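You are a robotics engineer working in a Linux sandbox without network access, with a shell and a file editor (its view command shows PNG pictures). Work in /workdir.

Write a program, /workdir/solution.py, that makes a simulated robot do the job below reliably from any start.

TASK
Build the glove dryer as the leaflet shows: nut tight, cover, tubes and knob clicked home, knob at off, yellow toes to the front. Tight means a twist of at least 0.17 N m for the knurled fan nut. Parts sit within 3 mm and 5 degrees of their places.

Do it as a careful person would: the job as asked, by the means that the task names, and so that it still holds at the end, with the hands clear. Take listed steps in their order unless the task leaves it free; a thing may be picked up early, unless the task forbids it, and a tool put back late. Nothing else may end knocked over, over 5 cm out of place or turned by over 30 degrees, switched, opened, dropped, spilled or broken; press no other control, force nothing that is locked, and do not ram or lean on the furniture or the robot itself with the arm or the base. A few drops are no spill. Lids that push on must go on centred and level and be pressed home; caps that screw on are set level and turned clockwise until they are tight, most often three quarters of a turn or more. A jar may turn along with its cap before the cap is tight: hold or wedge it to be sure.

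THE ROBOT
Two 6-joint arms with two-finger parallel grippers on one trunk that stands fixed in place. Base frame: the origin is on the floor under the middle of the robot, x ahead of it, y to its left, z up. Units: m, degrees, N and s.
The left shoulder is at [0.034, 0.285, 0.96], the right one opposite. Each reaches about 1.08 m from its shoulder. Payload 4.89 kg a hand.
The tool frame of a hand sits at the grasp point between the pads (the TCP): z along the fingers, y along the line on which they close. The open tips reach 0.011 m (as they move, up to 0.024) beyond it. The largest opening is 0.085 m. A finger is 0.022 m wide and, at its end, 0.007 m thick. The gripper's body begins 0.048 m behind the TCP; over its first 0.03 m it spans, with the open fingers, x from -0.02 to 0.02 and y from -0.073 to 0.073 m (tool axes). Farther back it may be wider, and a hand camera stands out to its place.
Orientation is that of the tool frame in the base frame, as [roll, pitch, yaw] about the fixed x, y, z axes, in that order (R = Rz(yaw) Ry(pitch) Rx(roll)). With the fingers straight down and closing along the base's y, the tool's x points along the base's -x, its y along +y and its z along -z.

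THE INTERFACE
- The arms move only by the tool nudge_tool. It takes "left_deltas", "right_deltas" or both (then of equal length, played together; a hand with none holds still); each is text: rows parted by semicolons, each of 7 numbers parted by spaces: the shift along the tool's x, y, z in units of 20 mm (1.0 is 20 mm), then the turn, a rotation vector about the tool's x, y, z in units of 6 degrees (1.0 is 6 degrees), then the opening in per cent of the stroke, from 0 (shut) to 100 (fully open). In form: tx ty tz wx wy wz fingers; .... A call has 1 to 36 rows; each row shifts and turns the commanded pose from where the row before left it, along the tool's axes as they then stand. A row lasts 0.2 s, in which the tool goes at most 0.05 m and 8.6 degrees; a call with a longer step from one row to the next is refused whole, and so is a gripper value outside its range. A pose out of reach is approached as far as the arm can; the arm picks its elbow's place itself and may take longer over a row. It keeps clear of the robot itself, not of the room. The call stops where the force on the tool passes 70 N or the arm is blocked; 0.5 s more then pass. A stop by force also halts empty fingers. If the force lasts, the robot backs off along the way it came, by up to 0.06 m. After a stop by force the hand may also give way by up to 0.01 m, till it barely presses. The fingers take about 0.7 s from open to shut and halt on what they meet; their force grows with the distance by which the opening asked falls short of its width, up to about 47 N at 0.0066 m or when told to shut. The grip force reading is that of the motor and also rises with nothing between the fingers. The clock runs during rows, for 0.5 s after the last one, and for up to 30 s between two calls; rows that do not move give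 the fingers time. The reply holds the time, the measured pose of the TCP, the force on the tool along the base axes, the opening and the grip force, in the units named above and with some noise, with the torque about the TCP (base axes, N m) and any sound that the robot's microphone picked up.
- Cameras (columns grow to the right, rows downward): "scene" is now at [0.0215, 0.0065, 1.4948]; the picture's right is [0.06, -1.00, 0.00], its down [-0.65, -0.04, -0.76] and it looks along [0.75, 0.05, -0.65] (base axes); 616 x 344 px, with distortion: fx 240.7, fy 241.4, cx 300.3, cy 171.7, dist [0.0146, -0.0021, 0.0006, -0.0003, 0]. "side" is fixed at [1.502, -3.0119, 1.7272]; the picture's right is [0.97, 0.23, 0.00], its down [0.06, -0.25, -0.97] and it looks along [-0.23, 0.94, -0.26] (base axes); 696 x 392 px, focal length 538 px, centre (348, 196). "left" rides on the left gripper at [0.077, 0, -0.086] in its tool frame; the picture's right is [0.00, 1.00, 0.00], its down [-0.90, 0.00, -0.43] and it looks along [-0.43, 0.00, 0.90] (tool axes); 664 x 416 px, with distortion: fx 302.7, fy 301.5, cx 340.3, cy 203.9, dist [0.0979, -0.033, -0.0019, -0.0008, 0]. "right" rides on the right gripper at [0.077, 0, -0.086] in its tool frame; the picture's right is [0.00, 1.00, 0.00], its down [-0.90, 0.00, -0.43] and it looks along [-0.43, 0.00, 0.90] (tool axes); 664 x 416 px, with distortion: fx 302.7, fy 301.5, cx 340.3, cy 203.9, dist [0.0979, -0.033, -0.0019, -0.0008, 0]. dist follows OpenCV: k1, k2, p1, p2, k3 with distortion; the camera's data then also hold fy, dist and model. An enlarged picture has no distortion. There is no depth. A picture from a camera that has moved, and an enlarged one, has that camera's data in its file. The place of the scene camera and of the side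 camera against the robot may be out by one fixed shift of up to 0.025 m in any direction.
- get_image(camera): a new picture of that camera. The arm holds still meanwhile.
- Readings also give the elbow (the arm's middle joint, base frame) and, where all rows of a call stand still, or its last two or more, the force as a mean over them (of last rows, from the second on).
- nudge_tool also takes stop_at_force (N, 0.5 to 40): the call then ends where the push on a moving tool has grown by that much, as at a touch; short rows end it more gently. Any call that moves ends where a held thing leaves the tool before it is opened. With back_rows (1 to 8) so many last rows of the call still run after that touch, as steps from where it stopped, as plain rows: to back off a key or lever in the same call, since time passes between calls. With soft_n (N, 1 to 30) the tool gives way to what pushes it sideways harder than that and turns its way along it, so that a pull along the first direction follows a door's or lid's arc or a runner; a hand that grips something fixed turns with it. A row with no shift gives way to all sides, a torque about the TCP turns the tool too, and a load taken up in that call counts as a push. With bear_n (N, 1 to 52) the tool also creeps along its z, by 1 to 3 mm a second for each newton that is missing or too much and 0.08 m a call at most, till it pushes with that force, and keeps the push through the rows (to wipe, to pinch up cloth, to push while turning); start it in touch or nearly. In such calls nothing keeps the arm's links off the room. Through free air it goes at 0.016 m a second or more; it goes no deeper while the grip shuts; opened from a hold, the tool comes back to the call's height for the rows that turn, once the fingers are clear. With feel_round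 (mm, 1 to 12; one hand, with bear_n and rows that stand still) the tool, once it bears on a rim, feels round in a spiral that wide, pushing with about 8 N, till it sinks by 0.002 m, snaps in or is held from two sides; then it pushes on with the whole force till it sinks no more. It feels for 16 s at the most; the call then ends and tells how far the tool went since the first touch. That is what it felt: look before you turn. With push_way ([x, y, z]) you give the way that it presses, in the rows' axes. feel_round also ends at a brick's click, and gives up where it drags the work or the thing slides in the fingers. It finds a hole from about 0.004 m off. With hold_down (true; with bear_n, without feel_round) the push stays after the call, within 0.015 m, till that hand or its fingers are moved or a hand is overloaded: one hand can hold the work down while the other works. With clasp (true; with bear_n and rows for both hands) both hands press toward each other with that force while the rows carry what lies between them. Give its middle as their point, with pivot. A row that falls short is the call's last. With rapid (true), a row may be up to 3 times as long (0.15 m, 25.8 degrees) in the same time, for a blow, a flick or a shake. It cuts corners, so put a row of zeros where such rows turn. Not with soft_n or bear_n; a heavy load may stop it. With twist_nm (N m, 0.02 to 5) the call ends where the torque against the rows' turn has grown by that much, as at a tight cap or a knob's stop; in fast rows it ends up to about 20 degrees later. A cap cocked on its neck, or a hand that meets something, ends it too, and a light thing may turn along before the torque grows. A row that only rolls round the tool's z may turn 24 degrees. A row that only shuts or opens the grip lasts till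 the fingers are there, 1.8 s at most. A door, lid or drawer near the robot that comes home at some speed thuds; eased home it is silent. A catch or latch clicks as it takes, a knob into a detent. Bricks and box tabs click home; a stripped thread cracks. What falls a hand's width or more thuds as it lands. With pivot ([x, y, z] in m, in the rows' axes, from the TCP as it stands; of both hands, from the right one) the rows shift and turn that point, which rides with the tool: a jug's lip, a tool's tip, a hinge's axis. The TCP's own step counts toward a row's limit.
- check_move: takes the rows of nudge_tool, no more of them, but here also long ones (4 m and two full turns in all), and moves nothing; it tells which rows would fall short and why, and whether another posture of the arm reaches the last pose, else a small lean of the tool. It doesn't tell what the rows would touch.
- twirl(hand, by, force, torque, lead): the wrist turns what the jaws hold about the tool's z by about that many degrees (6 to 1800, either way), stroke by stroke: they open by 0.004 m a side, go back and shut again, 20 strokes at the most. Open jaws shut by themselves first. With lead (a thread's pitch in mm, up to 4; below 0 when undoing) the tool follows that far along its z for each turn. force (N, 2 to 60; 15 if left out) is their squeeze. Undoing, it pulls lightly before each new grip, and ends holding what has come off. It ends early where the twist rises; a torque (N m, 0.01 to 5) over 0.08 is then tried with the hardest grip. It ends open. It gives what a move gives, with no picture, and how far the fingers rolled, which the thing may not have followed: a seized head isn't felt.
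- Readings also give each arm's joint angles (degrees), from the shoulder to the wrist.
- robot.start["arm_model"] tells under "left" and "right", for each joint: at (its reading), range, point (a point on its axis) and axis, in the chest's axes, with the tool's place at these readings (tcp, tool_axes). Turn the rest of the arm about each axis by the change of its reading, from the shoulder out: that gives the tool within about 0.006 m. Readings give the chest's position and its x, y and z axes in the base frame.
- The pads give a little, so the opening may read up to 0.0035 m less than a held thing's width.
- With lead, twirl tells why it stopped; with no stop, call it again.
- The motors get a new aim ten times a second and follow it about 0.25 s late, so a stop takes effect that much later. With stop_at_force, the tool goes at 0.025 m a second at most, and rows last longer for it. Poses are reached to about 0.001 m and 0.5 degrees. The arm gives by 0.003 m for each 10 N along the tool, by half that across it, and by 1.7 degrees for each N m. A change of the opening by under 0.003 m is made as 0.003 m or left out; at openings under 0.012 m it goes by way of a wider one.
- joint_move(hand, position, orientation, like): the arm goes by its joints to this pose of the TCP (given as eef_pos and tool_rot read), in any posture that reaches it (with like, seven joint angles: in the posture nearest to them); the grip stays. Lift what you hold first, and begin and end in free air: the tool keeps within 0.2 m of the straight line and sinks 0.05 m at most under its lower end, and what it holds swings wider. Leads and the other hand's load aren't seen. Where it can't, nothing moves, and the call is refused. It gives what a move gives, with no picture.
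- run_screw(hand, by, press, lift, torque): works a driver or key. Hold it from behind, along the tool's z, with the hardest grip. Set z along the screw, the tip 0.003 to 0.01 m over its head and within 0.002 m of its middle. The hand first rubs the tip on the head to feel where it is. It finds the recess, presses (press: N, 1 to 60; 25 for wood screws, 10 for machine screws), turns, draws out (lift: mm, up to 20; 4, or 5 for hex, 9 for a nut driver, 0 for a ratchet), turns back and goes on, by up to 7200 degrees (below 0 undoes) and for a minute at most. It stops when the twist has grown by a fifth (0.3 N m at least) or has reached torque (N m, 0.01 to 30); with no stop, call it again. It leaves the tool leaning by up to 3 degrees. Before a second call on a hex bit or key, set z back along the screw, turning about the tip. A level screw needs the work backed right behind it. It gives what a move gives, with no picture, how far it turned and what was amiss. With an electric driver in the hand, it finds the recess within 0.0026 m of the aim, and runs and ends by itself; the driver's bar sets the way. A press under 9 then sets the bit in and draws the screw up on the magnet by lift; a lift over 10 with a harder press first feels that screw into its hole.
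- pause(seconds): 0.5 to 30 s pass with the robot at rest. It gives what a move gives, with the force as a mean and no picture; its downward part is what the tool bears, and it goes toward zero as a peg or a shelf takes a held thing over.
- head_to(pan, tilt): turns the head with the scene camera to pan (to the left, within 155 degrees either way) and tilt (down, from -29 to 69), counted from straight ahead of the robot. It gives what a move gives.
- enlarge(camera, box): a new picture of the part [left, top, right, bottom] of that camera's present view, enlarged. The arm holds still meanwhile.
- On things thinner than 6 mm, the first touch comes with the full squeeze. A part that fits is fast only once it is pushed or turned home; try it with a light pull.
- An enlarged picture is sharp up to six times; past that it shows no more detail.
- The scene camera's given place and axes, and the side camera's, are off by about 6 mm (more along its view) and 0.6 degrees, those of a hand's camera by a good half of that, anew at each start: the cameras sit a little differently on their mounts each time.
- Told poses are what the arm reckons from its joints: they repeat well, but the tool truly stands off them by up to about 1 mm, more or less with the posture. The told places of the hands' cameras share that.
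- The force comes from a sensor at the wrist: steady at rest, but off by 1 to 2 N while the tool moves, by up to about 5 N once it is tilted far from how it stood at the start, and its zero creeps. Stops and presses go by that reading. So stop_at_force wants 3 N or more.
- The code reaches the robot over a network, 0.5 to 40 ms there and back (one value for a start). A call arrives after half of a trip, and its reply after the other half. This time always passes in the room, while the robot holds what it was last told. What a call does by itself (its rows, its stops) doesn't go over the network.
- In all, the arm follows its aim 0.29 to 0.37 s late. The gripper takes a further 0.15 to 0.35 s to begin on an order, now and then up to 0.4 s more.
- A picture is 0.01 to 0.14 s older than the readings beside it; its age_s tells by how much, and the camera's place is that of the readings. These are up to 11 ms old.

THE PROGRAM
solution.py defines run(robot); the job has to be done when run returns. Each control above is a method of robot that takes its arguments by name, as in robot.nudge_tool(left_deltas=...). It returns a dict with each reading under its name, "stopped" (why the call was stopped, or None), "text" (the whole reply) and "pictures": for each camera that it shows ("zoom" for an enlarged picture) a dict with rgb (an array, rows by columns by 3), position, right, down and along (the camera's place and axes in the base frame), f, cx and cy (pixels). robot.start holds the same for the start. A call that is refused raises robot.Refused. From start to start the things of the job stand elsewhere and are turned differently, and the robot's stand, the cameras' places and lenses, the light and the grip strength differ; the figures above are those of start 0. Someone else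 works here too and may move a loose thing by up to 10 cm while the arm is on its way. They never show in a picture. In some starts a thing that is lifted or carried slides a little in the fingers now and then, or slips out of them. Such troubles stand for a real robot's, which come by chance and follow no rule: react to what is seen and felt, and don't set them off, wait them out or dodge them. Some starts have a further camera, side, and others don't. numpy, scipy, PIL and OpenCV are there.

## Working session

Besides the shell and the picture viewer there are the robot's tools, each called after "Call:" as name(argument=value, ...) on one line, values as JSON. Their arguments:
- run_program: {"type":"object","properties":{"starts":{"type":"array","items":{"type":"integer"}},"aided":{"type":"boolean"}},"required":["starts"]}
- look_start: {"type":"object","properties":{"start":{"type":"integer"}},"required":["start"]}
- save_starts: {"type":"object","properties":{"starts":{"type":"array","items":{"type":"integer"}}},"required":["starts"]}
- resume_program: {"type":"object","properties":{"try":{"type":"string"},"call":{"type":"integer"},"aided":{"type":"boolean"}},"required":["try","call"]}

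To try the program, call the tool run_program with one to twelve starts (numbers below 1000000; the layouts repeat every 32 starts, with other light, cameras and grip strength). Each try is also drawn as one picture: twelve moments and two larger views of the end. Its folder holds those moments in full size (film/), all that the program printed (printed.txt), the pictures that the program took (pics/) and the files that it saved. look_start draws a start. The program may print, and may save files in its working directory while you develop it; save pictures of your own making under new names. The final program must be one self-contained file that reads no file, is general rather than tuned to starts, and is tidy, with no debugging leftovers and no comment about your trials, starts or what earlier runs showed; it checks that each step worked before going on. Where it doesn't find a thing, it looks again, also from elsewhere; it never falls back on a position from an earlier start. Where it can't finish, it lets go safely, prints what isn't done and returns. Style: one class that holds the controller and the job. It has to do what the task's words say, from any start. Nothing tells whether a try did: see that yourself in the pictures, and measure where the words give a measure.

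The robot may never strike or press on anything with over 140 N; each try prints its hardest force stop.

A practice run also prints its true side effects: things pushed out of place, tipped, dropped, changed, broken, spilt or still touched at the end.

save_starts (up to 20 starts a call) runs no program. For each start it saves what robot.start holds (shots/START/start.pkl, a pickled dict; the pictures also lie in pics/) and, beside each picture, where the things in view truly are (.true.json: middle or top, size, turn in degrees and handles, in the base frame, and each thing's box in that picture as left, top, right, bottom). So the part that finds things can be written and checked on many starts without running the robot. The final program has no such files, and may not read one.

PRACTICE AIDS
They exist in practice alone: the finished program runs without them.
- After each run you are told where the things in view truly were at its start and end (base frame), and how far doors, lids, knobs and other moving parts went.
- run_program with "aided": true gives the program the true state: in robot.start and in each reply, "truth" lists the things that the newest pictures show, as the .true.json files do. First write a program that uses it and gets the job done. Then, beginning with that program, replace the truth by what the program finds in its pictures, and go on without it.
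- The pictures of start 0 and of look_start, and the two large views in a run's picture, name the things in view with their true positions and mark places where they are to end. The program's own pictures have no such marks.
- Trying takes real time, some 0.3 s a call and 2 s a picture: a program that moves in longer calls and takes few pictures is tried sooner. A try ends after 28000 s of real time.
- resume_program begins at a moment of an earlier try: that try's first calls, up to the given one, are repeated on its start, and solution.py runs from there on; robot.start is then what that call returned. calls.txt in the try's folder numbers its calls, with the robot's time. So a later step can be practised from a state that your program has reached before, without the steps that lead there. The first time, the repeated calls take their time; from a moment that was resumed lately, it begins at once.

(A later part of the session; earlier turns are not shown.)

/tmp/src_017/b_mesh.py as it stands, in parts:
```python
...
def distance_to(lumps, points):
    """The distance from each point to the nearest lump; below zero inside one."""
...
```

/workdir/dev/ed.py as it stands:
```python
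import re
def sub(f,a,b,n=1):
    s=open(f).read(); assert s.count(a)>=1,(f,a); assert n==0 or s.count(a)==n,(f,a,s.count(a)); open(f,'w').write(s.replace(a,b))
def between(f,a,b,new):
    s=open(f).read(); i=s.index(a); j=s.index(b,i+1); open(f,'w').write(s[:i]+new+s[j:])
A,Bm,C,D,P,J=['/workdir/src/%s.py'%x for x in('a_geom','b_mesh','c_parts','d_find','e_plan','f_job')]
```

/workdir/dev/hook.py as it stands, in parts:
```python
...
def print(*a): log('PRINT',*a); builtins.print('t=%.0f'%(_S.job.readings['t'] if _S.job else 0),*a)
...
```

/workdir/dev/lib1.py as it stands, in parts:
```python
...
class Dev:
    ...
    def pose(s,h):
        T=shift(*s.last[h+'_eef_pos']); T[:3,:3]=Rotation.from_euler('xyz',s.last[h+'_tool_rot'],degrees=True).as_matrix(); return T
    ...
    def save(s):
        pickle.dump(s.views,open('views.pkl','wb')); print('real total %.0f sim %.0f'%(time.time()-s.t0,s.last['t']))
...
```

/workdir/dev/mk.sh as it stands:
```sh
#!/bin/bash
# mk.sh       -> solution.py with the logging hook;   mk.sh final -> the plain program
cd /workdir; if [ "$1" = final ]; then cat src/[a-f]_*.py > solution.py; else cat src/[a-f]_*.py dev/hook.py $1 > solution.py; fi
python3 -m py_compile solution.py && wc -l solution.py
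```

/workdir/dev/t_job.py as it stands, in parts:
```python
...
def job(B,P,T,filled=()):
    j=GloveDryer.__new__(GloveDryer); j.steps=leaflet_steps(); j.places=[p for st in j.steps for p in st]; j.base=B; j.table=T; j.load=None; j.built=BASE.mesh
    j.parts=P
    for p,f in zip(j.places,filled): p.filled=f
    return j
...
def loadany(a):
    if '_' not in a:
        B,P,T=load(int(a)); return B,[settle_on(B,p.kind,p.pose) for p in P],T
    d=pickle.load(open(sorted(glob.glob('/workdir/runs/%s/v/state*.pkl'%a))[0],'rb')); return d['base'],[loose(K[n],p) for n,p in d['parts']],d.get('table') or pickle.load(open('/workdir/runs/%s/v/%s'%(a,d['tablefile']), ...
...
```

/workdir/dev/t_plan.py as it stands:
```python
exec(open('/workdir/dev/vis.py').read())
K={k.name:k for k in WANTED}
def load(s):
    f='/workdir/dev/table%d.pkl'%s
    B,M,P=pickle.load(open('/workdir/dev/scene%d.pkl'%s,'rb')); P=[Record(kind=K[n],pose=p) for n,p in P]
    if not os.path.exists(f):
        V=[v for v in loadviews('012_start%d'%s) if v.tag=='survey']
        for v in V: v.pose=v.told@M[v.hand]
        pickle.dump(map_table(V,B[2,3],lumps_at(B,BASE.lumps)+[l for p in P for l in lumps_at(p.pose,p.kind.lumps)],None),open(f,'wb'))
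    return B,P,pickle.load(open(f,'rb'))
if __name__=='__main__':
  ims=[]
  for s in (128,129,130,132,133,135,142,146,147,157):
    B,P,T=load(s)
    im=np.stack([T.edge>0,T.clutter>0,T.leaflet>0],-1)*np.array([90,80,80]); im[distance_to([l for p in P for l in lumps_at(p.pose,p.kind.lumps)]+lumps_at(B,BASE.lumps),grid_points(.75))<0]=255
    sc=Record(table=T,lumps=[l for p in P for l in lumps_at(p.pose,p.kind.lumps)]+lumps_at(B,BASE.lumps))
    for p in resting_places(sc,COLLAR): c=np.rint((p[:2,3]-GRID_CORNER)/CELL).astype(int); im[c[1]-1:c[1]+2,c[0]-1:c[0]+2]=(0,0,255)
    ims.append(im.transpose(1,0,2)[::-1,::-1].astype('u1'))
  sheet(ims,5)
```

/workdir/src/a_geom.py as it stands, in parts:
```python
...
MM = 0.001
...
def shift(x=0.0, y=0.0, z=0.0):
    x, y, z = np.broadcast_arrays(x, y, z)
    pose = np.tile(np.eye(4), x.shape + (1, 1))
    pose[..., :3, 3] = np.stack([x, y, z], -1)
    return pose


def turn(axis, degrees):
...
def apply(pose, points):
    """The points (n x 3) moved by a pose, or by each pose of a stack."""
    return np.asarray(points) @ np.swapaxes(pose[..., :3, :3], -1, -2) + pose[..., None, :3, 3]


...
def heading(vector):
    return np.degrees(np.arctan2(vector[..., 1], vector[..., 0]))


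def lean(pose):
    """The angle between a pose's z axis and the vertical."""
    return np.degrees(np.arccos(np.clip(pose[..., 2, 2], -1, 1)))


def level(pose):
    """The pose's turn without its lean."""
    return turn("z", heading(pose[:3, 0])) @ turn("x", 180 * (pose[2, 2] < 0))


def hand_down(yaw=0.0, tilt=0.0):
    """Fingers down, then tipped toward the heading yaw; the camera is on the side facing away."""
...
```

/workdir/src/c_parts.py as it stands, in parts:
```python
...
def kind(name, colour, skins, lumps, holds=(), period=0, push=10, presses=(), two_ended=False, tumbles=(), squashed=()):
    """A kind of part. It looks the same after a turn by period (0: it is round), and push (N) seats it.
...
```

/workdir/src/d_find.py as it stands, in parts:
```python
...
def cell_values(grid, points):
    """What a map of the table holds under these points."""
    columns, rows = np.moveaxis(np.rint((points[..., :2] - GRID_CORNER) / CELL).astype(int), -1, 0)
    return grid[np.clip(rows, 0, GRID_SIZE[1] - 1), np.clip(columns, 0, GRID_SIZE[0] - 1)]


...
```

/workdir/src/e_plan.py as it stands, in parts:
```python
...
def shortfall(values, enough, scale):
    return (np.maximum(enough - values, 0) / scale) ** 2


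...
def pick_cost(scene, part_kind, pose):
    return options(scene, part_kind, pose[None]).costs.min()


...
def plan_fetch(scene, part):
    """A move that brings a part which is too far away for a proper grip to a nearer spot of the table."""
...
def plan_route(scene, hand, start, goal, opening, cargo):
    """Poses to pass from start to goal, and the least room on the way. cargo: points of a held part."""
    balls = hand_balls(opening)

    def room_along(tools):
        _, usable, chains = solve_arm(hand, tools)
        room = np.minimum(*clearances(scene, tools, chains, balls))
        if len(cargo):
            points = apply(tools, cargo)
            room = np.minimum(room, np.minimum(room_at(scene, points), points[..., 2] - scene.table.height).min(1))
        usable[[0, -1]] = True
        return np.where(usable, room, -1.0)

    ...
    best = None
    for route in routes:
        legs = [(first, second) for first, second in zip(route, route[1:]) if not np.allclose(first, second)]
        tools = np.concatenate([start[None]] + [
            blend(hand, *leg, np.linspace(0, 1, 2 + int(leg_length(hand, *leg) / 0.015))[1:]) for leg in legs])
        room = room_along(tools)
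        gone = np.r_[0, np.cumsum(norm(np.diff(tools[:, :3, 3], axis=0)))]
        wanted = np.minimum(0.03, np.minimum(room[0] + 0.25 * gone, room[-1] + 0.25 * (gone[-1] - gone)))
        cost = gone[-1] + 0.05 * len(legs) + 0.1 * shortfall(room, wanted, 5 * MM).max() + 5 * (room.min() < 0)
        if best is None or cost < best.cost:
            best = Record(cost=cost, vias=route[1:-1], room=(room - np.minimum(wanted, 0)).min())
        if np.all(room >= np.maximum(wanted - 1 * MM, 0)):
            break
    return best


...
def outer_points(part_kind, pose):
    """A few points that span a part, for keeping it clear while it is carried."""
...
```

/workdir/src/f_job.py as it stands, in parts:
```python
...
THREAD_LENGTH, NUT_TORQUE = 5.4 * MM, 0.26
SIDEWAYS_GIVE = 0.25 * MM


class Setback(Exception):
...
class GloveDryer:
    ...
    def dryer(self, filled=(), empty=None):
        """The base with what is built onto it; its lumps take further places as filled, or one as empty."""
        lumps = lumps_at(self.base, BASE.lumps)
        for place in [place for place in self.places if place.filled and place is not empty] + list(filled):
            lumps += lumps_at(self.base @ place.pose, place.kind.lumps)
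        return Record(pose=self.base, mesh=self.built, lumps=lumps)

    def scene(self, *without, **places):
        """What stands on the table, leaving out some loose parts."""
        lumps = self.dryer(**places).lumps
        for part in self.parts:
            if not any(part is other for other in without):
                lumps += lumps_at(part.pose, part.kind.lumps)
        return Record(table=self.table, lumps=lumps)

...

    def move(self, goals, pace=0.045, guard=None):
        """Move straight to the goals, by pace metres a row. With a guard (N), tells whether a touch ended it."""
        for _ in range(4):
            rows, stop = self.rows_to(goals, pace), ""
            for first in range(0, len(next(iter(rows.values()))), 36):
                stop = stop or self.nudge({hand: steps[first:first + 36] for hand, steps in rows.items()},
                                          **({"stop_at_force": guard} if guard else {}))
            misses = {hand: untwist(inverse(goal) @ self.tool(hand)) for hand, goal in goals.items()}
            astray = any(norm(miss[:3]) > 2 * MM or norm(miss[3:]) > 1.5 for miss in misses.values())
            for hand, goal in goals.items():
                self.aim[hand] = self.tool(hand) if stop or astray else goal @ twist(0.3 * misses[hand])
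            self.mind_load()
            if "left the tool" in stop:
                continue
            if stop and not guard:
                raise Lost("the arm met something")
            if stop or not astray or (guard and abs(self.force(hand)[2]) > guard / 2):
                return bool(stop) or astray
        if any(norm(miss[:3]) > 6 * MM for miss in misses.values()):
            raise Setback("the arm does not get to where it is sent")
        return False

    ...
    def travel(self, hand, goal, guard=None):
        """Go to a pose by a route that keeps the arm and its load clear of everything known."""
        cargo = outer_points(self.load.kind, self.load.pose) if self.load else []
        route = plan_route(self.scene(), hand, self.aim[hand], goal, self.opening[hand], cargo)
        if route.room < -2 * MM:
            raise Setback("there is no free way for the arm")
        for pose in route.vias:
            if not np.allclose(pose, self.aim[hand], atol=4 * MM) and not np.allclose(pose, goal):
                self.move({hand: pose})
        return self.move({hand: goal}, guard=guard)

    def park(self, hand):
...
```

```bash
cd /workdir && cat src/d_find.py
```

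```text
# --------------------------------------------------------------------------------------
# Finding parts in pictures
# --------------------------------------------------------------------------------------

TABLE_GUESS = 0.74
CELL, LAYER = 4 * MM, 8 * MM
GRID_CORNER, GRID_SIZE = np.array([0.3, -0.7]), (250, 350)


def ramp(values, zero, one):
    return np.clip((values - zero) / (one - zero), 0, 1)


def tones(rgb):
    """Each pixel's hue (degrees), depth of colour (0 to 1) and brightness (0 to 255)."""
    hue, _, value = cv2.split(cv2.cvtColor(rgb.astype(np.float32), cv2.COLOR_RGB2HSV))
    return hue, (value - rgb.min(-1)) / (value + 25), value


def colour_maps(rgb):
    """How well each pixel suits each paint (0 to 255), judged against the table's wood and the glare on it."""
    hue, depth, value = tones(rgb)
    woody = (np.abs(hue - 38) < 14) & (depth > 0.17) & (depth < 0.55) & (value > 130)
    wood = [38, 0.35, 200]
    if woody.mean() > 0.08:
        woody &= depth * value > 0.65 * np.percentile((depth * value)[woody], 90)
        wood = [np.median(channel[woody]) for channel in (hue, depth, value)]
    near_hue, near_depth, near_value = tones(cv2.medianBlur(rgb, 61))
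    glare = (near_value > wood[2] - 10) & (near_depth < wood[1]) & (np.abs(near_hue - wood[0] - 10) < 22)
    ground_hue = np.where(glare, np.maximum(near_hue, wood[0]), wood[0])
    ground_depth = np.where(glare, np.maximum(near_depth, 0.4 * wood[1]), wood[1])

    def hues(middle, half):
        return ramp(np.abs(wrap(hue - middle)), half + 3, half - 3)

    vivid = ramp(depth - ground_depth, 0.08, 0.22)
    green = hues(130, 55) * ramp(depth, 0.05, 0.11)
    blue = hues(212, 23) * ramp(depth, 0.15, 0.3)
    plain = ramp(depth / wood[1], 0.8, 0.45) * (1 - green)
    washed_out = glare * ramp(np.abs(depth - near_depth), 0.1, 0.05) * ramp(depth, 0.04, 0.08) * (value > 240)
    maps = dict(green=green, blue=blue, plain=plain,
                purple=hues(292, 42) * ramp(depth, 0.1, 0.2),
                orange=hues((ground_hue - 1) / 2, (ground_hue - 1) / 2) * vivid,
                yellow=np.maximum(hues(wood[0] + 15, 20) * vivid, hues(wood[0] + 22, 12) * ramp(depth, 0.12, 0.25) * (1 - washed_out)),
                red=hues(0, 16) * ramp(depth, 0.1, 0.3),
                dark=ramp(value / wood[2], 0.6, 0.4) * ramp(depth, 0.5, 0.3) * (1 - green),
                wood=np.maximum(hues(wood[0], 14) * (1 - plain) * (1 - vivid) * ramp(value / wood[2], 0.3, 0.5), washed_out))
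    return {paint: (255 * suits).astype(np.uint8) for paint, suits in maps.items()}


def make_view(picture, hand, tool, opening):
    """A hand camera's picture, prepared for fitting. Its pose is the told one until it is calibrated."""
    told = shift(*picture["position"])
    told[:3, :3] = Rotation.from_matrix(np.stack([picture[axis] for axis in ("right", "down", "along")], -1)).as_matrix()
    rgb = np.ascontiguousarray(picture["rgb"])
    pyramid = {1: cv2.GaussianBlur(rgb, (0, 0), 0.6), 2: cv2.pyrDown(rgb)}
    for step in (4, 8):
        pyramid[step] = cv2.pyrDown(pyramid[step // 2])
    return Record(hand=hand, tool=tool, opening=opening, told=told, pose=told, pyramid=pyramid, colours=colour_maps(pyramid[2]),
                  focal=picture["f"], centre=np.array([picture["cx"], picture["cy"]]) - 0.5,
                  size=np.array(rgb.shape[1::-1]), fingers=apply(inverse(told) @ tool, finger_screens(opening)))


def screens_in(view, things):
    """The triangles that the fingers and these things (mesh, pose) turn toward a camera."""
    posed = [(mesh, inverse(view.pose) @ pose) for mesh, pose in things]
    return np.concatenate([view.fingers] + [apply(pose, mesh.triangles[facing(mesh, pose)]) for mesh, pose in posed])


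def paint_match(mesh, pose, sightings):
    """How well the colours in the pictures suit the mesh's paints, each paint counting alike."""
    suits = {}
    for sighting in sightings:
        view, place = sighting.view, inverse(sighting.view.pose) @ pose
        front = facing(mesh, place)
        walls = np.concatenate([apply(place, mesh.triangles[front]), sighting.screens])
        for paint in set(mesh.paints[front]) & set(view.colours):
            points = apply(place, surface_points(mesh, np.flatnonzero(front & (mesh.paints == paint)), 40)[0])
            pixels = project(view, points)
            pixels = pixels[in_sight(view, pixels) & ~covered(points, walls)]
            if len(pixels):
                suits.setdefault(paint, []).extend(sample(view.colours[paint], pixels / 2) / 255)
    return np.mean([np.mean(values) for values in suits.values()]) if suits else 0.0


def locate(mesh, pose, views, spread, steps, hiding=(), frame=None, count=160):
    """Refine a mesh's pose. spread is its doubt along and about the frame's axes (mm, degrees) and in size (%)."""
    centre = shift(*mesh.centre)
    frame = shift(*(pose @ centre)[:3, 3]) if frame is None else frame

    def pose_at(values):
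        return frame @ twist(values) @ inverse(frame) @ pose

    def sighting(view):
        seen_from = inverse(view.pose)
        return Record(mesh=mesh, view=view, screens=screens_in(view, hiding), place=lambda values: (
            seen_from @ pose_at(values) @ centre @ np.diag([1 + values[6]] * 3 + [1]) @ inverse(centre)))

    sightings = [sighting(view) for view in views]
    result = fit(sightings, np.maximum(spread, 0.01) * [MM, MM, MM, 1, 1, 1, 0.01], steps, count)
    result.pose = pose_at(result.values)
    result.match = paint_match(mesh, result.pose, sightings)
    result.score = result.support * (0.3 + 0.7 * result.match)
    return result


def turn_to_mark(pose, views):
    """The knob's pose turned so that its red mark lies where the pictures show it."""
    poses = pose @ turn("z", np.arange(0, 360, 6))
    mark = np.array([(0, along, 16) for along in (5, 7, 9, 11)]) * MM
    redness = sum(sample(view.colours["red"], project(view, apply(inverse(view.pose) @ poses, mark)) / 2).sum(1)
                  for view in views)
    return poses[np.argmax(redness + np.roll(redness, 1) + np.roll(redness, -1))] if redness.max() > 200 else pose


def trim_to_mark(pose, view, hiding):
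    """The knob's pose turned so that its mark runs as it does in a much enlarged view."""
    result = locate(KNOB_MARK, pose, [view], [0.7, 0.7, 0, 0, 0, 4, 3], (8, 4, 4, 2, 2), hiding)
    return pose @ turn("z", result.values[5]) if result.score > 0.5 and result.seen > 30 else pose


def best_views(views, mesh, pose, count):
    """The views that show most of a mesh, and show it largest."""
    def worth(view):
        points = apply(inverse(view.pose) @ pose, mesh.corners[::7])
        share = in_sight(view, project(view, points)).mean()
        return (share > 0.3) * share ** 2 * view.focal / norm(points).mean()

    return [view for view in sorted(views, key=worth, reverse=True)[:count] if worth(view) > 0]


def seen_from_above(view, paint, height):
    """A colour map laid on the grid at that height, and which cells the picture covers."""
    grid = inverse(view.pose) @ shift(*GRID_CORNER, height)
    lens = np.array([[view.focal, 0, view.centre[0]], [0, view.focal, view.centre[1]], [0, 0, 2]])
    warp = lens @ np.stack([grid[:3, 0] * CELL, grid[:3, 1] * CELL, grid[:3, 3]], -1)
    both = cv2.merge([view.colours[paint], np.full_like(view.colours[paint], 255)])
    laid = cv2.warpPerspective(both, warp, GRID_SIZE, flags=cv2.INTER_LINEAR | cv2.WARP_INVERSE_MAP)
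    xs, ys = (np.arange(size, dtype=np.float32) for size in GRID_SIZE)
    ahead = (warp[2, 0] * xs + warp[2, 2]) + (warp[2, 1] * ys)[:, None] > 0
    return laid[..., 0] * ahead / np.float32(255), laid[..., 1] * ahead / np.float32(255)


def colour_layer(views, paint, height):
    """For each cell at that height, the share of the views that show this paint there."""
    suits, seen = np.zeros((2, *GRID_SIZE[::-1]), np.float32)
    for view in views:
        more_suits, more_seen = seen_from_above(view, paint, height)
        suits += more_suits
        seen += more_seen
    return suits / (seen + 0.4)


def likely_poses(part_kind, rest, top, count):
    """Poses on a level top at which the part's surface has its colour and the air round it has not."""
    mesh = part_kind.mesh
    corners = apply(rest.pose, mesh.corners)
    span = int((norm(corners[:, :2]).max() + 10 * MM) / CELL)
    heights = np.arange(LAYER / 2, corners[:, 2].max() + 10 * MM, LAYER)
    z, y, x = np.meshgrid(heights, *[np.arange(-span, span + 1) * CELL] * 2, indexing="ij")
    shown = (mesh.paints == part_kind.colour) & (mesh.normals @ rest.pose[2, :3] > -0.3)
    points, normals = surface_points(mesh, np.flatnonzero(shown), 3000)
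    yaws = np.arange(0, rest.period or 1, 15)
    scores = []
    for yaw in yaws:
        pose = turn("z", yaw) @ rest.pose
        cells = np.floor(apply(pose, points - 2 * MM * normals) / [CELL, CELL, LAYER] + [span + 0.5, span + 0.5, 0])
        weights = np.zeros(x.shape, np.float32)
        np.add.at(weights, tuple(np.maximum(cells.T[::-1], 0).astype(int)), 1 / len(points))
        around = np.abs(distance_to(lumps_at(pose, part_kind.lumps), np.stack([x, y, z], -1)) - 7 * MM) < 4 * MM
        weights -= around / around.sum()
        scores.append(sum(cv2.filter2D(top.layer(part_kind.colour, level), -1, kernel)
                          for level, kernel in enumerate(weights)))
    best, best_yaw = np.max(scores, 0) * top.free, yaws[np.argmax(scores, 0)]
    rows, columns = np.nonzero((best >= cv2.dilate(best, np.ones((9, 9)))) & (best > max(0.06, 0.35 * best.max())))
    return [shift(*GRID_CORNER + CELL * np.array([columns[k], rows[k]]), top.height)
            @ turn("z", best_yaw[rows[k], columns[k]]) @ rest.pose
            for k in np.argsort(-best[rows, columns])[:count]]


def level_top(views, height, paint, free=True):
    """A level top of that paint, with the colours seen in the layers over it and the cells where a part may rest."""
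    layer = functools.lru_cache(40)(lambda colour, level: colour_layer(views, colour, height + (level + 0.5) * LAYER))
    return Record(height=height, layer=layer, free=free, bare=colour_layer(views, paint, height))


def find_base(views, dryer):
    """The base, with what is built onto it so far, in the views of a survey; None if it is not seen."""
    rest, table = Record(pose=np.eye(4), period=180), level_top(views, TABLE_GUESS, "wood")
    fits = [locate(dryer, pose @ turn("z", yaw), best_views(views, BASE.mesh, pose, 10),
                   [10, 10, 3, 0, 0, 5, 0], (8, 8, 4, 4, 2, 2), count=300)
            for pose in likely_poses(BASE, rest, table, 1) for yaw in (0, 180)]
    best = max(fits, key=lambda result: result.support, default=None)
    return best if best and best.support > 0.25 else None


def calibrate(base_views, pad_views, base):
    """The base's pose, and how each hand's camera sits on its mount, from views of the base and the finger pads."""
    mounts = {hand: np.eye(4) for hand in HANDS}

    def base_at(values):
        return base @ twist(np.r_[values[:3], 0, 0, values[3]])

    def mount_at(values, hand):
        return mounts[hand] @ twist(values[4 + 6 * HANDS.index(hand):][:6])

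    def sighting(view, mesh, screens, pose_at):
        return Record(mesh=mesh, view=view, screens=screens,
                      place=lambda values: inverse(view.told @ mount_at(values, view.hand)) @ pose_at(values))

    of_base = [sighting(view, BASE.mesh, view.fingers, base_at) for view in base_views]
    of_pads = [sighting(view, finger_pads(view.opening), view.fingers[:0], lambda _, view=view: view.tool) for view in pad_views]
    for sightings, steps in ((of_base, (8, 4, 2, 2)), (of_base + of_pads, (4, 2, 2, 1, 1))):
        values = fit(sightings, [5 * MM] * 3 + [2] + ([3 * MM] * 3 + [0.4] * 3) * 2, steps, 400).values
        base, mounts = base_at(values), {hand: mount_at(values, hand) for hand in HANDS}
    return base, mounts


def cell_values(grid, points):
    """What a map of the table holds under these points."""
    columns, rows = np.moveaxis(np.rint((points[..., :2] - GRID_CORNER) / CELL).astype(int), -1, 0)
    return grid[np.clip(rows, 0, GRID_SIZE[1] - 1), np.clip(columns, 0, GRID_SIZE[0] - 1)]


def fence(points, margin):
    """Evenly spaced points on a line that runs round these flat points at that distance."""
    ways = turn("z", np.arange(0, 361, 15))[:, :2, 0]
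    posts = points[np.argmax(points @ ways.T, 0)] + margin * ways
    along = np.r_[0, np.cumsum(norm(np.diff(posts, axis=0)))]
    return np.stack([np.interp(np.linspace(0, along[-1], 60), along, posts[:, k]) for k in (0, 1)], -1)


def stands_out(part_kind, pose, views):
    """The share of what lies just outside a part's outline that has another colour than the part."""
    alike = [1.0]
    for view in views:
        pixels = fence(project(view, apply(inverse(view.pose) @ pose, part_kind.mesh.corners)), 5)
        alike.extend(sample(view.colours[part_kind.colour], pixels / 2)[in_sight(view, pixels)] / 255)
    return 1 - np.mean(alike)


def loose(part_kind, pose, wobble=0, lift=0.014):
    """A loose part. wobble is the doubt about its lean (degrees), lift how far it has to rise to be free."""
    return Record(kind=part_kind, pose=pose, wobble=wobble, lift=lift, score=0.0)


def doubt_about(part):
    """The spread for locating a loose part near where it is believed to be."""
    turns = part.kind.period or 10 < lean(part.pose) < 170
    return [3, 3, part.wobble / 2, part.wobble, part.wobble, 6 * bool(turns), 1.5]


def find_parts(views, places, dryer, known, doubted, anywhere):
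    """A loose part for each of these places. Those known are looked for where they were.

    The others are looked for as parts are laid out on a table or, with anywhere, also fallen over or on
    the dryer. A find counts for less where a close look has failed to show such a part (doubted).
    """
    found, missing = [], [place.kind for place in places]

    def accept(candidates):
        candidates = list(candidates)
        for part, other in itertools.product(candidates, doubted):
            if part.kind is other.kind and norm((part.pose - other.pose)[:3, 3]) < 8 * MM:
                part.score *= 0.7
        for part in sorted(candidates, key=lambda part: -part.score * (1.15 if part.kind is LONG_TUBE else 1)):
            index = next((k for k, other in enumerate(missing) if other is part.kind), None)
            if part.score > 0.25 and index is not None and not any(overlap(part, other) for other in found):
                found.append(part)
                del missing[index]

    accept(examine(part, views, dryer) for part in known)
    height = dryer.pose[2, 3]
    over_table, over_deck = (distance_to(dryer.lumps, grid_points(height + up * MM)) for up in (10, DECK + 10))
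    tops = [level_top(views, height, "wood", over_table > 5 * MM)]
    if anywhere and missing:
        tops.append(level_top(views, height + DECK * MM, "green", (over_table < 0) & (over_deck > 3 * MM)))
    guesses = []
    for part_kind in {entry.name: entry for entry in missing}.values():
        rests = part_kind.rests if anywhere or part_kind in (SHORT_TUBE, LONG_TUBE) else part_kind.rests[:1]
        for top, rest in itertools.product(tops, rests):
            for pose in likely_poses(part_kind, rest, top, 30):
                ground = cell_values(top.bare, fence(apply(pose, part_kind.mesh.corners)[:, :2], 12 * MM))
                trust = ramp(np.mean(ground > 0.2), 0.25, 0.65) if top is tops[0] else 0.9
                guesses.append((loose(part_kind, pose, rest.wobble), trust * (1 if rest is rests[0] else 0.95)))
        guesses += [(loose(part_kind, dryer.pose @ place.pose @ shift(0, 0, up), 4, place.travel + 0.012), 0.95)
                    for place in places if anywhere and place.kind is part_kind for up in (0, place.travel)]
    accept(examine(part, views, dryer, trust) for part, trust in guesses
           if trust > 0.4 and not any(overlap(part, other) for other in found))
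    return found


def nearby(pose):
    """A pose and others round it, from which a fit may get past a shadow or a wrong edge."""
    ways = 8 * MM * turn("z", np.arange(0, 360, 60))[:, :2, 0]
    return [pose, *shift(*ways.T) @ pose]


def examine(part, views, dryer, trust=1.0):
    """A part fitted to the views of a survey, near a pose at which it may rest."""
    part_kind, pose, mesh, hiding = part.kind, part.pose, part.kind.mesh, [(dryer.mesh, dryer.pose)]
    views, starts = best_views(views, mesh, pose, 6), [pose]
    if part_kind is BOOT and not 10 < lean(pose) < 170:
        starts = pose @ turn("z", np.arange(0, 360, 30))
    elif mesh.centre[2] > 35 * MM and 45 < lean(pose) < 135 and stands_out(part_kind, pose, views) > 0.5:
        starts = pose @ shift(0, 0, np.arange(-24, 25, 12) * MM)
    spread = np.multiply(doubt_about(part), [1.3] * 6 + [0])
    result = max((locate(mesh, start, views, spread, (2, 2), hiding, count=80) for start in starts),
                 key=lambda result: result.score * stands_out(part_kind, result.pose, views))
    if part_kind.colour not in ("plain", "dark") and result.match > 0.3 and result.support < 0.7:
        result = max((locate(mesh, start, views, spread, (2, 2), hiding, count=80) for start in nearby(result.pose)),
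                     key=lambda result: result.support * result.score)
    if result.match > 0.2:
        pose = turn_to_mark(result.pose, views) if part_kind is KNOB else result.pose
        result = locate(mesh, pose, views, doubt_about(part), (1, 1), hiding, count=80)
    found = loose(part_kind, result.pose, part.wobble, part.lift)
    found.score = result.score * trust * min(1.0, result.seen / 60) * ramp(stands_out(part_kind, result.pose, views), 0.2, 0.9)
    return found


def best_fit(mesh, starts, views, spread, **options):
    return max((locate(mesh, start, views, spread, (2, 2, 1, 1), count=200, **options) for start in starts),
               key=lambda result: result.score)


def find_in_hand(part_kind, pose, view):
    """A held part, which may have slid or swung round between the pads."""
    mesh, pinch = part_kind.mesh_in_hand, view.tool @ shift(0, 0, 0.015)
    across = unit(np.cross(pinch[:3, 1], UP))
    frame = pinch.copy()
    frame[:3, :3] = np.stack([across, np.cross(UP, across), UP], -1)
    slides = shift(0, 0, -np.arange(0, min(0.04, 1.6 * mesh.centre[2]), 0.006)) @ pose
    best = best_fit(mesh, [pose], [view], [0.7, 0.5, 1.3, 0.3, 0.6, 0.3, 1.5], frame=frame)
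    slid = best_fit(mesh, slides, [view], [0.7, 0.5, 3, 0.3, 2, 0.3, 3], frame=frame)
    change = inverse(frame) @ slid.pose @ inverse(pose) @ frame
    if (change[2, 3] < -2.5 * MM or lean(change) > 4.5) and slid.score > max(best.score + 0.06, 0.35):
        best = slid
    if best.score < 0.4:
        swings = pinch @ turn("y", np.arange(-40, 41, 10)) @ inverse(pinch)
        starts = swings[:, None] @ np.concatenate([slides[::2], shift(0, 0, [0.006, 0.013]) @ pose])
        swung = best_fit(mesh, starts.reshape(-1, 4, 4), [view], [3, 0.5, 3, 0.3, 4, 0.3, 1], frame=frame)
        if swung.score > max(best.score + 0.12, 0.42):
            best = swung
    return best


def find_at_place(place, dryer, views, close_up):
    """A part at its place on the dryer, with how far it is beside and above it (m), leans and is turned (degrees)."""
    part_kind, pose, hiding = place.kind, dryer.pose @ place.pose, [(dryer.mesh, dryer.pose)]
    mesh, spread = part_kind.mesh, [0.8, 0.8, 3, 1, 1, 5 * bool(part_kind.period), 3]
    starts = pose @ shift(0, 0, np.arange(0, 0.001 if place.fast else place.travel + 0.004, 0.006))
    if part_kind is KNOB:
        starts = [turn_to_mark(start, views) for start in starts]
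    best = best_fit(mesh, starts, views, spread, hiding=hiding)
    if close_up:
        best.pose = trim_to_mark(best.pose, close_up, hiding)
    if part_kind in (GLOVE, BOOT) and best.score < 0.45:
        best = best_fit(mesh, [best.pose, *pose @ turn("z", np.arange(15, part_kind.period, 15))], views, spread, hiding=hiding)
    if not place.fast and best.score < 0.55 and (best.pose - pose)[2, 3] > 5 * MM:
        ways = turn("z", np.arange(0, 360, 45))
        cocked = [pose @ ways @ shift(aside * MM, 0, place.travel - sunk * MM) @ turn("y", angle) @ inverse(ways)
                  for aside, sunk, angle in ((7, 0, 0), (3, 3, 15), (1, 5, 30))]
        other = best_fit(mesh, np.concatenate(cocked), views, [2, 2, 2, 6, 6, 0, 1], hiding=hiding)
        best = other if other.score > best.score + 0.08 else best
    miss = inverse(pose) @ best.pose
    offset = apply(miss, [mesh.centre])[0] - mesh.centre
    best.beside, best.above, best.leans = norm(offset[:2]), offset[2], lean(miss)
    best.turned = wrap(heading(miss[:3, 0]), part_kind.period) if part_kind in (KNOB, GLOVE, BOOT) else 0.0
    return best


def overlap(first, second):
    def reaches_into(part, other):
        core = (part.kind.mesh.corners + part.kind.mesh.centre) / 2
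        return distance_to(lumps_at(other.pose, other.kind.lumps), apply(part.pose, core)).min() < 0

    return reaches_into(first, second) or reaches_into(second, first)


def grid_points(height):
    rows, columns = np.indices(GRID_SIZE[::-1])
    return np.stack([*(GRID_CORNER + CELL * np.stack([columns, rows], -1)).transpose(2, 0, 1), 0 * rows + height], -1)


def distance_map(region):
    """The distance from each cell to a region of cells; below zero inside it."""
    inside, outside = (cv2.distanceTransform(cells.astype(np.uint8), cv2.DIST_L2, 5) for cells in (region, ~region))
    return np.clip((outside - inside) * CELL, -1, 1)


def largest_patch(cells):
    count, labels, facts, _ = cv2.connectedComponentsWithStats(cells.astype(np.uint8))
    return labels == 1 + np.argmax(facts[1:, cv2.CC_STAT_AREA]) if count > 1 else cells


def wide_patches(cells, width):
    return cv2.morphologyEx(cells.astype(np.uint8), cv2.MORPH_OPEN, np.ones((width, width))) > 0


def hull_of(cells):
    return cv2.fillConvexPoly(np.zeros(cells.shape, np.uint8), cv2.convexHull(np.argwhere(cells)[:, ::-1]), 1) > 0


def map_table(views, height, known, earlier):
    """Distances to the table's edge, to low things that are not among the known lumps, and to the leaflet.

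    As a floor may look like the table, its top is only trusted between places where things have been seen to stand.
    """
    wood, above = colour_layer(views, "wood", height), colour_layer(views, "wood", height + 0.04)
    gaps = distance_to(known, grid_points(height + 0.008))
    surely_top, maybe_top = (hull_of(largest_patch(wide_patches(cv2.blur(wood, (3, 3)) > share, 5)) | (gaps < -0.004))
                             for share in (0.7, 0.45))
    strange = gaps > 0.02
    ahead = grid_points(height)[..., 0]
    hidden = wide_patches(strange & (cv2.blur(wood, (5, 5)) < 0.3), 11)
    behind_work = maybe_top & (ahead > ahead[surely_top].mean() - 0.1)
    leaflet = hidden & (distance_map(largest_patch(wide_patches(hidden & behind_work, 7))) < 0.15)
    stood_on = hull_of((gaps < 0.012) | (earlier.stood_on if earlier else False))
    return Record(height=height, stood_on=stood_on, edge=distance_map(~(surely_top & stood_on)), leaflet=distance_map(leaflet),
                  clutter=distance_map(wide_patches(strange & maybe_top & (above < 0.25), 2)))
```

```bash
cd /workdir && cat > /tmp/shiftbase.py <<'EOF'
exec(open('/workdir/dev/t_job.py').read().rsplit("if __name__",1)[0])
for a,name in (('130','long tube'),('018_start139','fan')):
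    B,P,T=loadany(a); j=job(B,P,T)
    p=max([p for p in P if p.kind.name==name],key=lambda p:p.pose[0,3])
    print(a,B[:3,3],[(q.kind.name,apply(q.pose,[q.kind.mesh.centre])[0,:2].round(2)) for q in P])
    for ang in range(0,360,45):
        j.base=shift(.042*np.cos(np.radians(ang)),.042*np.sin(np.radians(ang)),0)@B
        room=min(distance_to(j.dryer().lumps,apply(q.pose,q.kind.mesh.corners)).min() for q in P)
        if room<0: print(ang,'room',room); continue
        m=plan_fetch(j.scene(p),p); print(ang,'room %.3f'%room,'pick %.1f'%pick_cost(j.scene(p),p.kind,p.pose),'fetch %.1f'%getattr(m,'effort',np.inf),flush=True)
EOF
python3 /tmp/shiftbase.py; ls shots/2/pics
```

```text
130 [ 0.8818 -0.2146  0.7412] [('fan', array([ 0.76, -0.36])), ('boot nozzle', array([ 1.  , -0.42])), ('collar', array([ 0.56, -0.14])), ('glove nozzle', array([ 0.91, -0.52])), ('long tube', array([ 1.11, -0.26])), ('short tube', array([ 0.77, -0.05])), ('knob', array([ 0.73, -0.28])), ('boot nozzle', array([0.42, 0.14])), ('collar', array([0.6 , 0.01])), ('collar', array([0.75, 0.07])), ('glove nozzle', array([0.87, 0.03])), ('filter', array([0.46, 0.02])), ('fan nut', array([ 0.65, -0.3 ])), ('cover', array([ 0.85, -0.43])), ('short tube', array([ 0.54, -0.04])), ('cartridge', array([ 0.69, -0.04])), ('long tube', array([0.62, 0.22])), ('collar', array([0.59, 0.32]))]
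0 room -0.0087733045
45 room -0.02060888
90 room -0.010595769
135 room -0.022147005
180 room -0.010538667
225 room -0.002339311
270 room 0.009 pick inf fetch inf
315 room 0.005 pick inf fetch inf
018_start139 [ 0.8534 -0.2076  0.7383] [('fan', array([ 1.  , -0.09])), ('boot nozzle', array([ 0.84, -0.41])), ('collar', array([1.08, 0.41])), ('long tube', array([0.98, 0.22])), ('filter', array([0.87, 0.3 ])), ('glove nozzle', array([ 0.71, -0.45])), ('collar', array([0.75, 0.35])), ('collar', array([0.68, 0.09])), ('cartridge', array([0.87, 0.01])), ('knob', array([ 0.7 , -0.09])), ('long tube', array([ 0.88, -0.46])), ('glove nozzle', array([0.8, 0.1])), ('short tube', array([0.94, 0.08])), ('short tube', array([0.86, 0.2 ])), ('collar', array([0.67, 0.19])), ('boot nozzle', array([0.69, 0.45])), ('cover', array([ 0.68, -0.26])), ('fan nut', array([0.75, 0.02]))]
0 room -0.016151704
45 room -0.0033871308
90 room 0.008 pick inf fetch 11.0
135 room 0.006 pick 2.8 fetch 4.9
180 room -0.004397191
225 room -0.0032342225
270 room -0.015069634
315 room -0.0026312247
000_left.json
000_left.png
000_left.true.json
000_right.json
000_right.png
000_right.true.json
000_scene.json
000_scene.png
000_scene.true.json
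000_side.json
000_side.png
000_side.true.json
```

```bash
cd /workdir && cat dev/vis.py; python3 -c "
from PIL import Image
a=Image.open('shots/2/pics/000_scene.png'); print(a.size); a.resize((a.width*2,a.height*2),Image.LANCZOS).save('/tmp/a.png')"; ls runs/012_start130 runs/012_start130/pics | head -30
```

```text
import pickle,json,sys,time,glob
import os
os.environ['OMP_NUM_THREADS']='1'; os.environ['OPENBLAS_NUM_THREADS']='1'
for _f in sorted(glob.glob('/workdir/src/[a-f]_*.py')): exec(compile(open(_f).read(),_f,'exec'))
np.set_printoptions(suppress=True,linewidth=170,precision=4)
def mkview(p):
    v=make_view(p,p['hand'],p['tool'],p['width']); v.tag=p.get('tag'); v.width=p['width']; v.truth=p.get('truth'); v.rgb=v.pyramid[1]
    if 'pose' in p: v.pose=p['pose']
    return v
def loadviews(d): return [mkview(p) for p in pickle.load(open(f'/workdir/runs/{d}/views.pkl','rb'))]
def overlay(view,items,scale=1,count=900,crop=None,flip=True,hiding=()):
    im=cv2.resize(np.ascontiguousarray(view.rgb[...,::-1]),None,fx=scale,fy=scale,interpolation=cv2.INTER_CUBIC)
    allp=[]
    for mesh,pose in items:
        T=inverse(view.pose)@pose
        if apply(T,mesh.corners)[:,2].max()<0.02: continue
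        p,n=outline(mesh,T,view,count,screens_in(view,hiding))
        px=(project(view,apply(T,p))+0.5)*scale-0.5; allp.append(px)
        for u,v in np.rint(px).astype(int): im[v,u]=(255,0,255)
    if crop:
        c=np.vstack(allp[:1]) if allp and len(allp[0]) else np.array([view.size*scale/2]); c=(c.min(0)+c.max(0))/2; im=cv2.getRectSubPix(im,crop,(float(int(c[0]))+.5,float(int(c[1]))+.5))
    return np.ascontiguousarray(im[::-1,::-1]) if flip else im
def label(im,t): cv2.putText(im,t,(2,13),0,.45,(255,255,255),3); cv2.putText(im,t,(2,13),0,.45,(0,0,0),1); return im
def sheet(ims,cols,out='/tmp/a.png'):
    h=max(i.shape[0] for i in ims); w=max(i.shape[1] for i in ims)
    W=np.zeros((h*((len(ims)+cols-1)//cols),w*cols,3),np.uint8)
    for k,i in enumerate(ims): W[k//cols*h:k//cols*h+i.shape[0],k%cols*w:k%cols*w+i.shape[1]]=i
    cv2.imwrite(out,W)
def truth(s):
    th={}
    for f in glob.glob(f'/workdir/shots/{s%32}/pics/*.true.json'):
        for t in json.load(open(f))['things']: th[(t['name'],tuple(t['centre']))]=t
    return list(th.values())
NAMES={'glove dryer base':BASE,'fan':FAN,'knurled fan nut':NUT,'air filter':FILTER,'fan cover':COVER,'timer knob':KNOB,'scent cartridge':CARTRIDGE,'seal collar':COLLAR,'short air tube':SHORT_TUBE,'long air tube':LONG_TUBE,'glove nozzle':GLOVE,'boot nozzle':BOOT}
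WANTED=[s.kind for st in leaflet_steps() for s in st]
K={k.name:k for k in WANTED}
def rv(run,n):
    p=pickle.load(open(f'/workdir/runs/{run}/v/{n:03d}.pkl','rb')); p['rgb']=cv2.imdecode(p['jpg'],1)
    v=mkview(p); v.p=p; v.n=n
    if p['mounts']: v.pose=v.told@p['mounts'][v.hand]
    return v
def crop_at(v,pt,size=(300,240),scale=1,items=(),hiding=()):
    im=overlay(v,items,scale,flip=False,hiding=hiding); c=(project(v,apply(inverse(v.pose),[pt]))[0]+.5)*scale
    return np.ascontiguousarray(cv2.getRectSubPix(im,size,(float(int(c[0]))+.5,float(int(c[1]))+.5))[::-1,::-1])
(616, 344)
runs/012_start130:
calls.txt
film
film.png
log.txt
pics
printed.txt
solution.py
views.pkl

runs/012_start130/pics:
000_left.json
000_left.png
000_right.json
000_right.png
000_scene.json
000_scene.png
002_zoom.json
002_zoom.png
003_zoom.json
003_zoom.png
004_zoom.json
004_zoom.png
005_zoom.json
005_zoom.png
007_zoom.json
007_zoom.png
008_zoom.json
008_zoom.png
009_zoom.json
```

View /tmp/a.png

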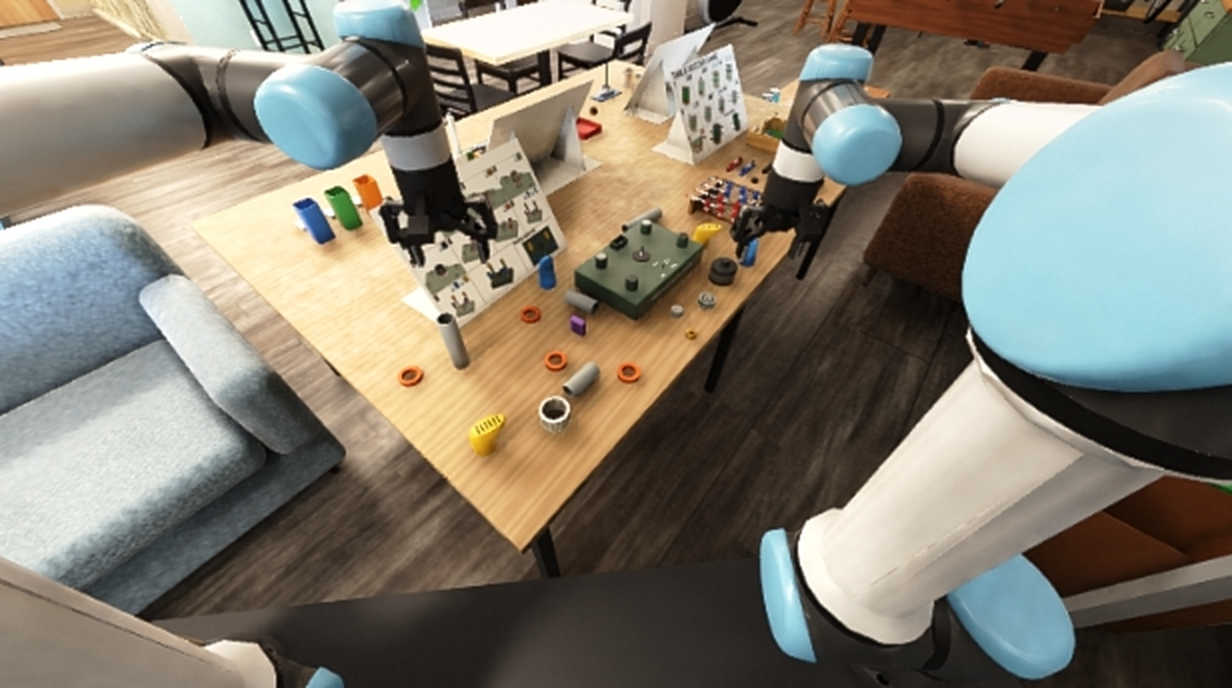

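```bash
cd /workdir && cat > /tmp/shiftbase.py <<'EOF'
exec(open('/workdir/dev/t_job.py').read().rsplit("if __name__",1)[0])
B,P,T=loadany('130'); p=max([p for p in P if p.kind.name=='long tube'],key=lambda p:p.pose[0,3])
for n in (0,6):
  j=job(B,[p],T,[1]*n)
  for ang,rot in ((135,0),(180,0),(225,0),(270,0),(225,-15),(225,-25),(180,-20),(None,-25)):
    d=0 if ang is None else .042; ang=ang or 0
    j.base=shift(d*np.cos(np.radians(ang)),d*np.sin(np.radians(ang)),0)@B@turn('z',rot)
    m=plan_fetch(j.scene(p),p); print(n,ang,rot,[(q.kind.name) for q in P if distance_to(j.dryer().lumps,apply(q.pose,q.kind.mesh.corners)).min()<.004],'pick %.1f'%pick_cost(j.scene(p),p.kind,p.pose),'fetch %.1f'%getattr(m,'effort',np.inf),flush=True)
EOF
python3 /tmp/shiftbase.py
```

```text
0 135 0 ['short tube'] pick inf fetch inf
0 180 0 ['short tube'] pick inf fetch inf
0 225 0 ['knob', 'cover'] pick inf fetch inf
0 270 0 [] pick inf fetch inf
0 225 -15 ['cover'] pick inf fetch 9.2
0 225 -25 ['cover'] pick inf fetch 8.3
0 180 -20 ['short tube'] pick inf fetch 8.5
0 0 -25 ['short tube'] pick inf fetch inf
6 135 0 ['short tube'] pick inf fetch inf
6 180 0 ['short tube'] pick inf fetch inf
6 225 0 ['knob', 'cover'] pick inf fetch inf
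6 270 0 [] pick inf fetch inf
6 225 -15 ['cover'] pick inf fetch 15.3
6 225 -25 ['cover'] pick inf fetch 15.3
6 180 -20 ['short tube'] pick inf fetch 16.1
6 0 -25 ['short tube'] pick inf fetch inf
```

```bash
cd /workdir && sed -n 255,266p runs/018_start141/log.txt | cut -c1-330; cat > /tmp/p.py <<'EOF'
exec(open('/workdir/dev/ed.py').read())
sub(P,"""        cost = gone[-1] + 0.05 * len(legs) + 0.1 * shortfall(room, wanted, 5 * MM).max() + 5 * (room.min() < 0)
        if best is None or cost < best.cost:
            best = Record(cost=cost, vias=route[1:-1], room=(room - np.minimum(wanted, 0)).min())
        if np.all(room >= np.maximum(wanted - 1 * MM, 0)):
            break
""","""        inland = cell_values(scene.table.edge, tools[:, :3, 3])
        overhang = shortfall(inland, min(0.08, inland[0], inland[-1]), 0.025).max() if len(cargo) else 0
        cost = gone[-1] + 0.05 * len(legs) + 0.1 * (shortfall(room, wanted, 5 * MM).max() + min(overhang, 8)) + 5 * (room.min() < 0)
        if best is None or cost < best.cost:
            best = Record(cost=cost, vias=route[1:-1], room=(room - np.minimum(wanted, 0)).min())
        if np.all(room >= np.maximum(wanted - 1 * MM, 0)) and overhang < 0.3:
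            break
""")
sub(P,'''    """Poses to pass from start to goal, and the least room on the way. cargo: points of a held part."""''',
'''    """Poses to pass from start to goal, and the least room on the way.

    cargo are points of a held part, which is carried low and kept over the table.
    """''')
sub(J,"""        cargo = outer_points(self.load.kind, self.load.pose) if self.load else []
""","""        cargo, pace = (outer_points(self.load.kind, self.load.pose), CARRYING_PACE) if self.load else ([], PACE)
""")
sub(J,"""                self.move({hand: pose})
        return self.move({hand: goal}, guard=guard)
""","""                self.move({hand: pose}, pace)
        return self.move({hand: goal}, pace, guard)
""")
sub(J,"def move(self, goals, pace=0.045, guard=None):","def move(self, goals, pace=PACE, guard=None):")
sub(J,"SIDEWAYS_GIVE = 0.25 * MM\n","SIDEWAYS_GIVE = 0.25 * MM\nPACE, CARRYING_PACE = 0.045, 0.025\n")
sub(A,'''def level(pose):
    """The pose's turn without its lean."""
    return turn("z", heading(pose[:3, 0])) @ turn("x", 180 * (pose[2, 2] < 0))


''','')
EOF
grep -n "level(" src/*.py | head; python3 /tmp/p.py; cat dev/sum.sh; timeout 550 python3 dev/t_job.py 018_start139 018_start141
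```

```text
  #187 t414  R25 <0.6759 0.1711 0.8269 l140 h-60> w80.6/80.4 g0 F[0 0 1]  
  look_at_part(right, [cover <0.7150 0.1048 0.7729 l90 h44>])
    now [cover <0.7129 0.1023 0.7745 l91 h-108>] est-true [-0.3 -0.2  0.1] yaw -0.0
  #189 t416  R1 <0.6806 0.1579 0.8126 l139 h-59> w80.6/80.4 g0 F[0 0 1]  
  #190 t418  R9 <0.6939 0.1348 0.7816 l139 h-60> w80.6/80.4 g0 F[0 1 2] {'stop_at_force': 6} 
  #191 t420  R3 <0.6937 0.1350 0.7813 l139 h-59> w66.9/0.0 g37 F[0 0 2]  
  #192 t421  R4 <0.6940 0.1350 0.7956 l139 h-59> w66.9/0.0 g36 F[0 0 0] {'stop_at_force': 8} 
install([cover <0.0000 0.0000 0.0610 l0 h0>], <0.8872 -0.1518 0.8008 l0 h1>)
  bring_over(<0.8872 -0.1518 0.8008 l0 h1>, 0.073)
    plan_route() = route(room 15 cost 0.63 <0.6416 0.0886 0.8598 l139 h-59> <0.8134 -0.1737 0.9116 l130 h-179>) 
    #193 t423  R3 <0.6412 0.0885 0.8593 l139 h-60> w24.7/0.0 g2 F[0 0 1]  STOP stopped in row 3 (right hand): the held thing left the tool; the commanded pose is now the measured one
    #194 t424  R1 <0.6412 0.0885 0.8593 l139 h-60> w0.0/0.0 g29 F[1 0 1]   heard: thud, thud
src/a_geom.py:79:def level(pose):
#!/bin/bash
# sum.sh RUN : one-glance summary of each start of a run
for d in /workdir/runs/$1_start*; do echo "== ${d##*start} $(grep -h '^END' $d/log.txt | cut -d' ' -f2-) moves $(grep -c '^next_move' $d/log.txt) seatfail $(grep -c 'SEAT.*False miss' $d/log.txt) adjust $(grep -c '^ *adjust(' $d/log.txt) presshome $(grep -c '^ *press_home(' $d/log.txt) feel $(grep -c feel_round $d/log.txt) thud $(grep -c 'heard.*thud' $d/log.txt)"; done
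018_start139 moves 22 t 33 fan~ w41 R25:9>25:1, coll~ w48 L0:0>0:0, coll w48 L30:6>30:1, long_ w36 R15:6>0:0, shor w36 L18:1>80:5, boot~ w43 L10:0>10:0
018_start141 moves 21 t 40 long_ w34 R35:6>35:1, coll~ w48 L0:0>0:0, glov w54 R10:0>10:0 R1:11/2.2, boot~ w43 L0:0>0:0
```

```bash
cd /workdir && dev/mk.sh
```

```text
2059 solution.py
```

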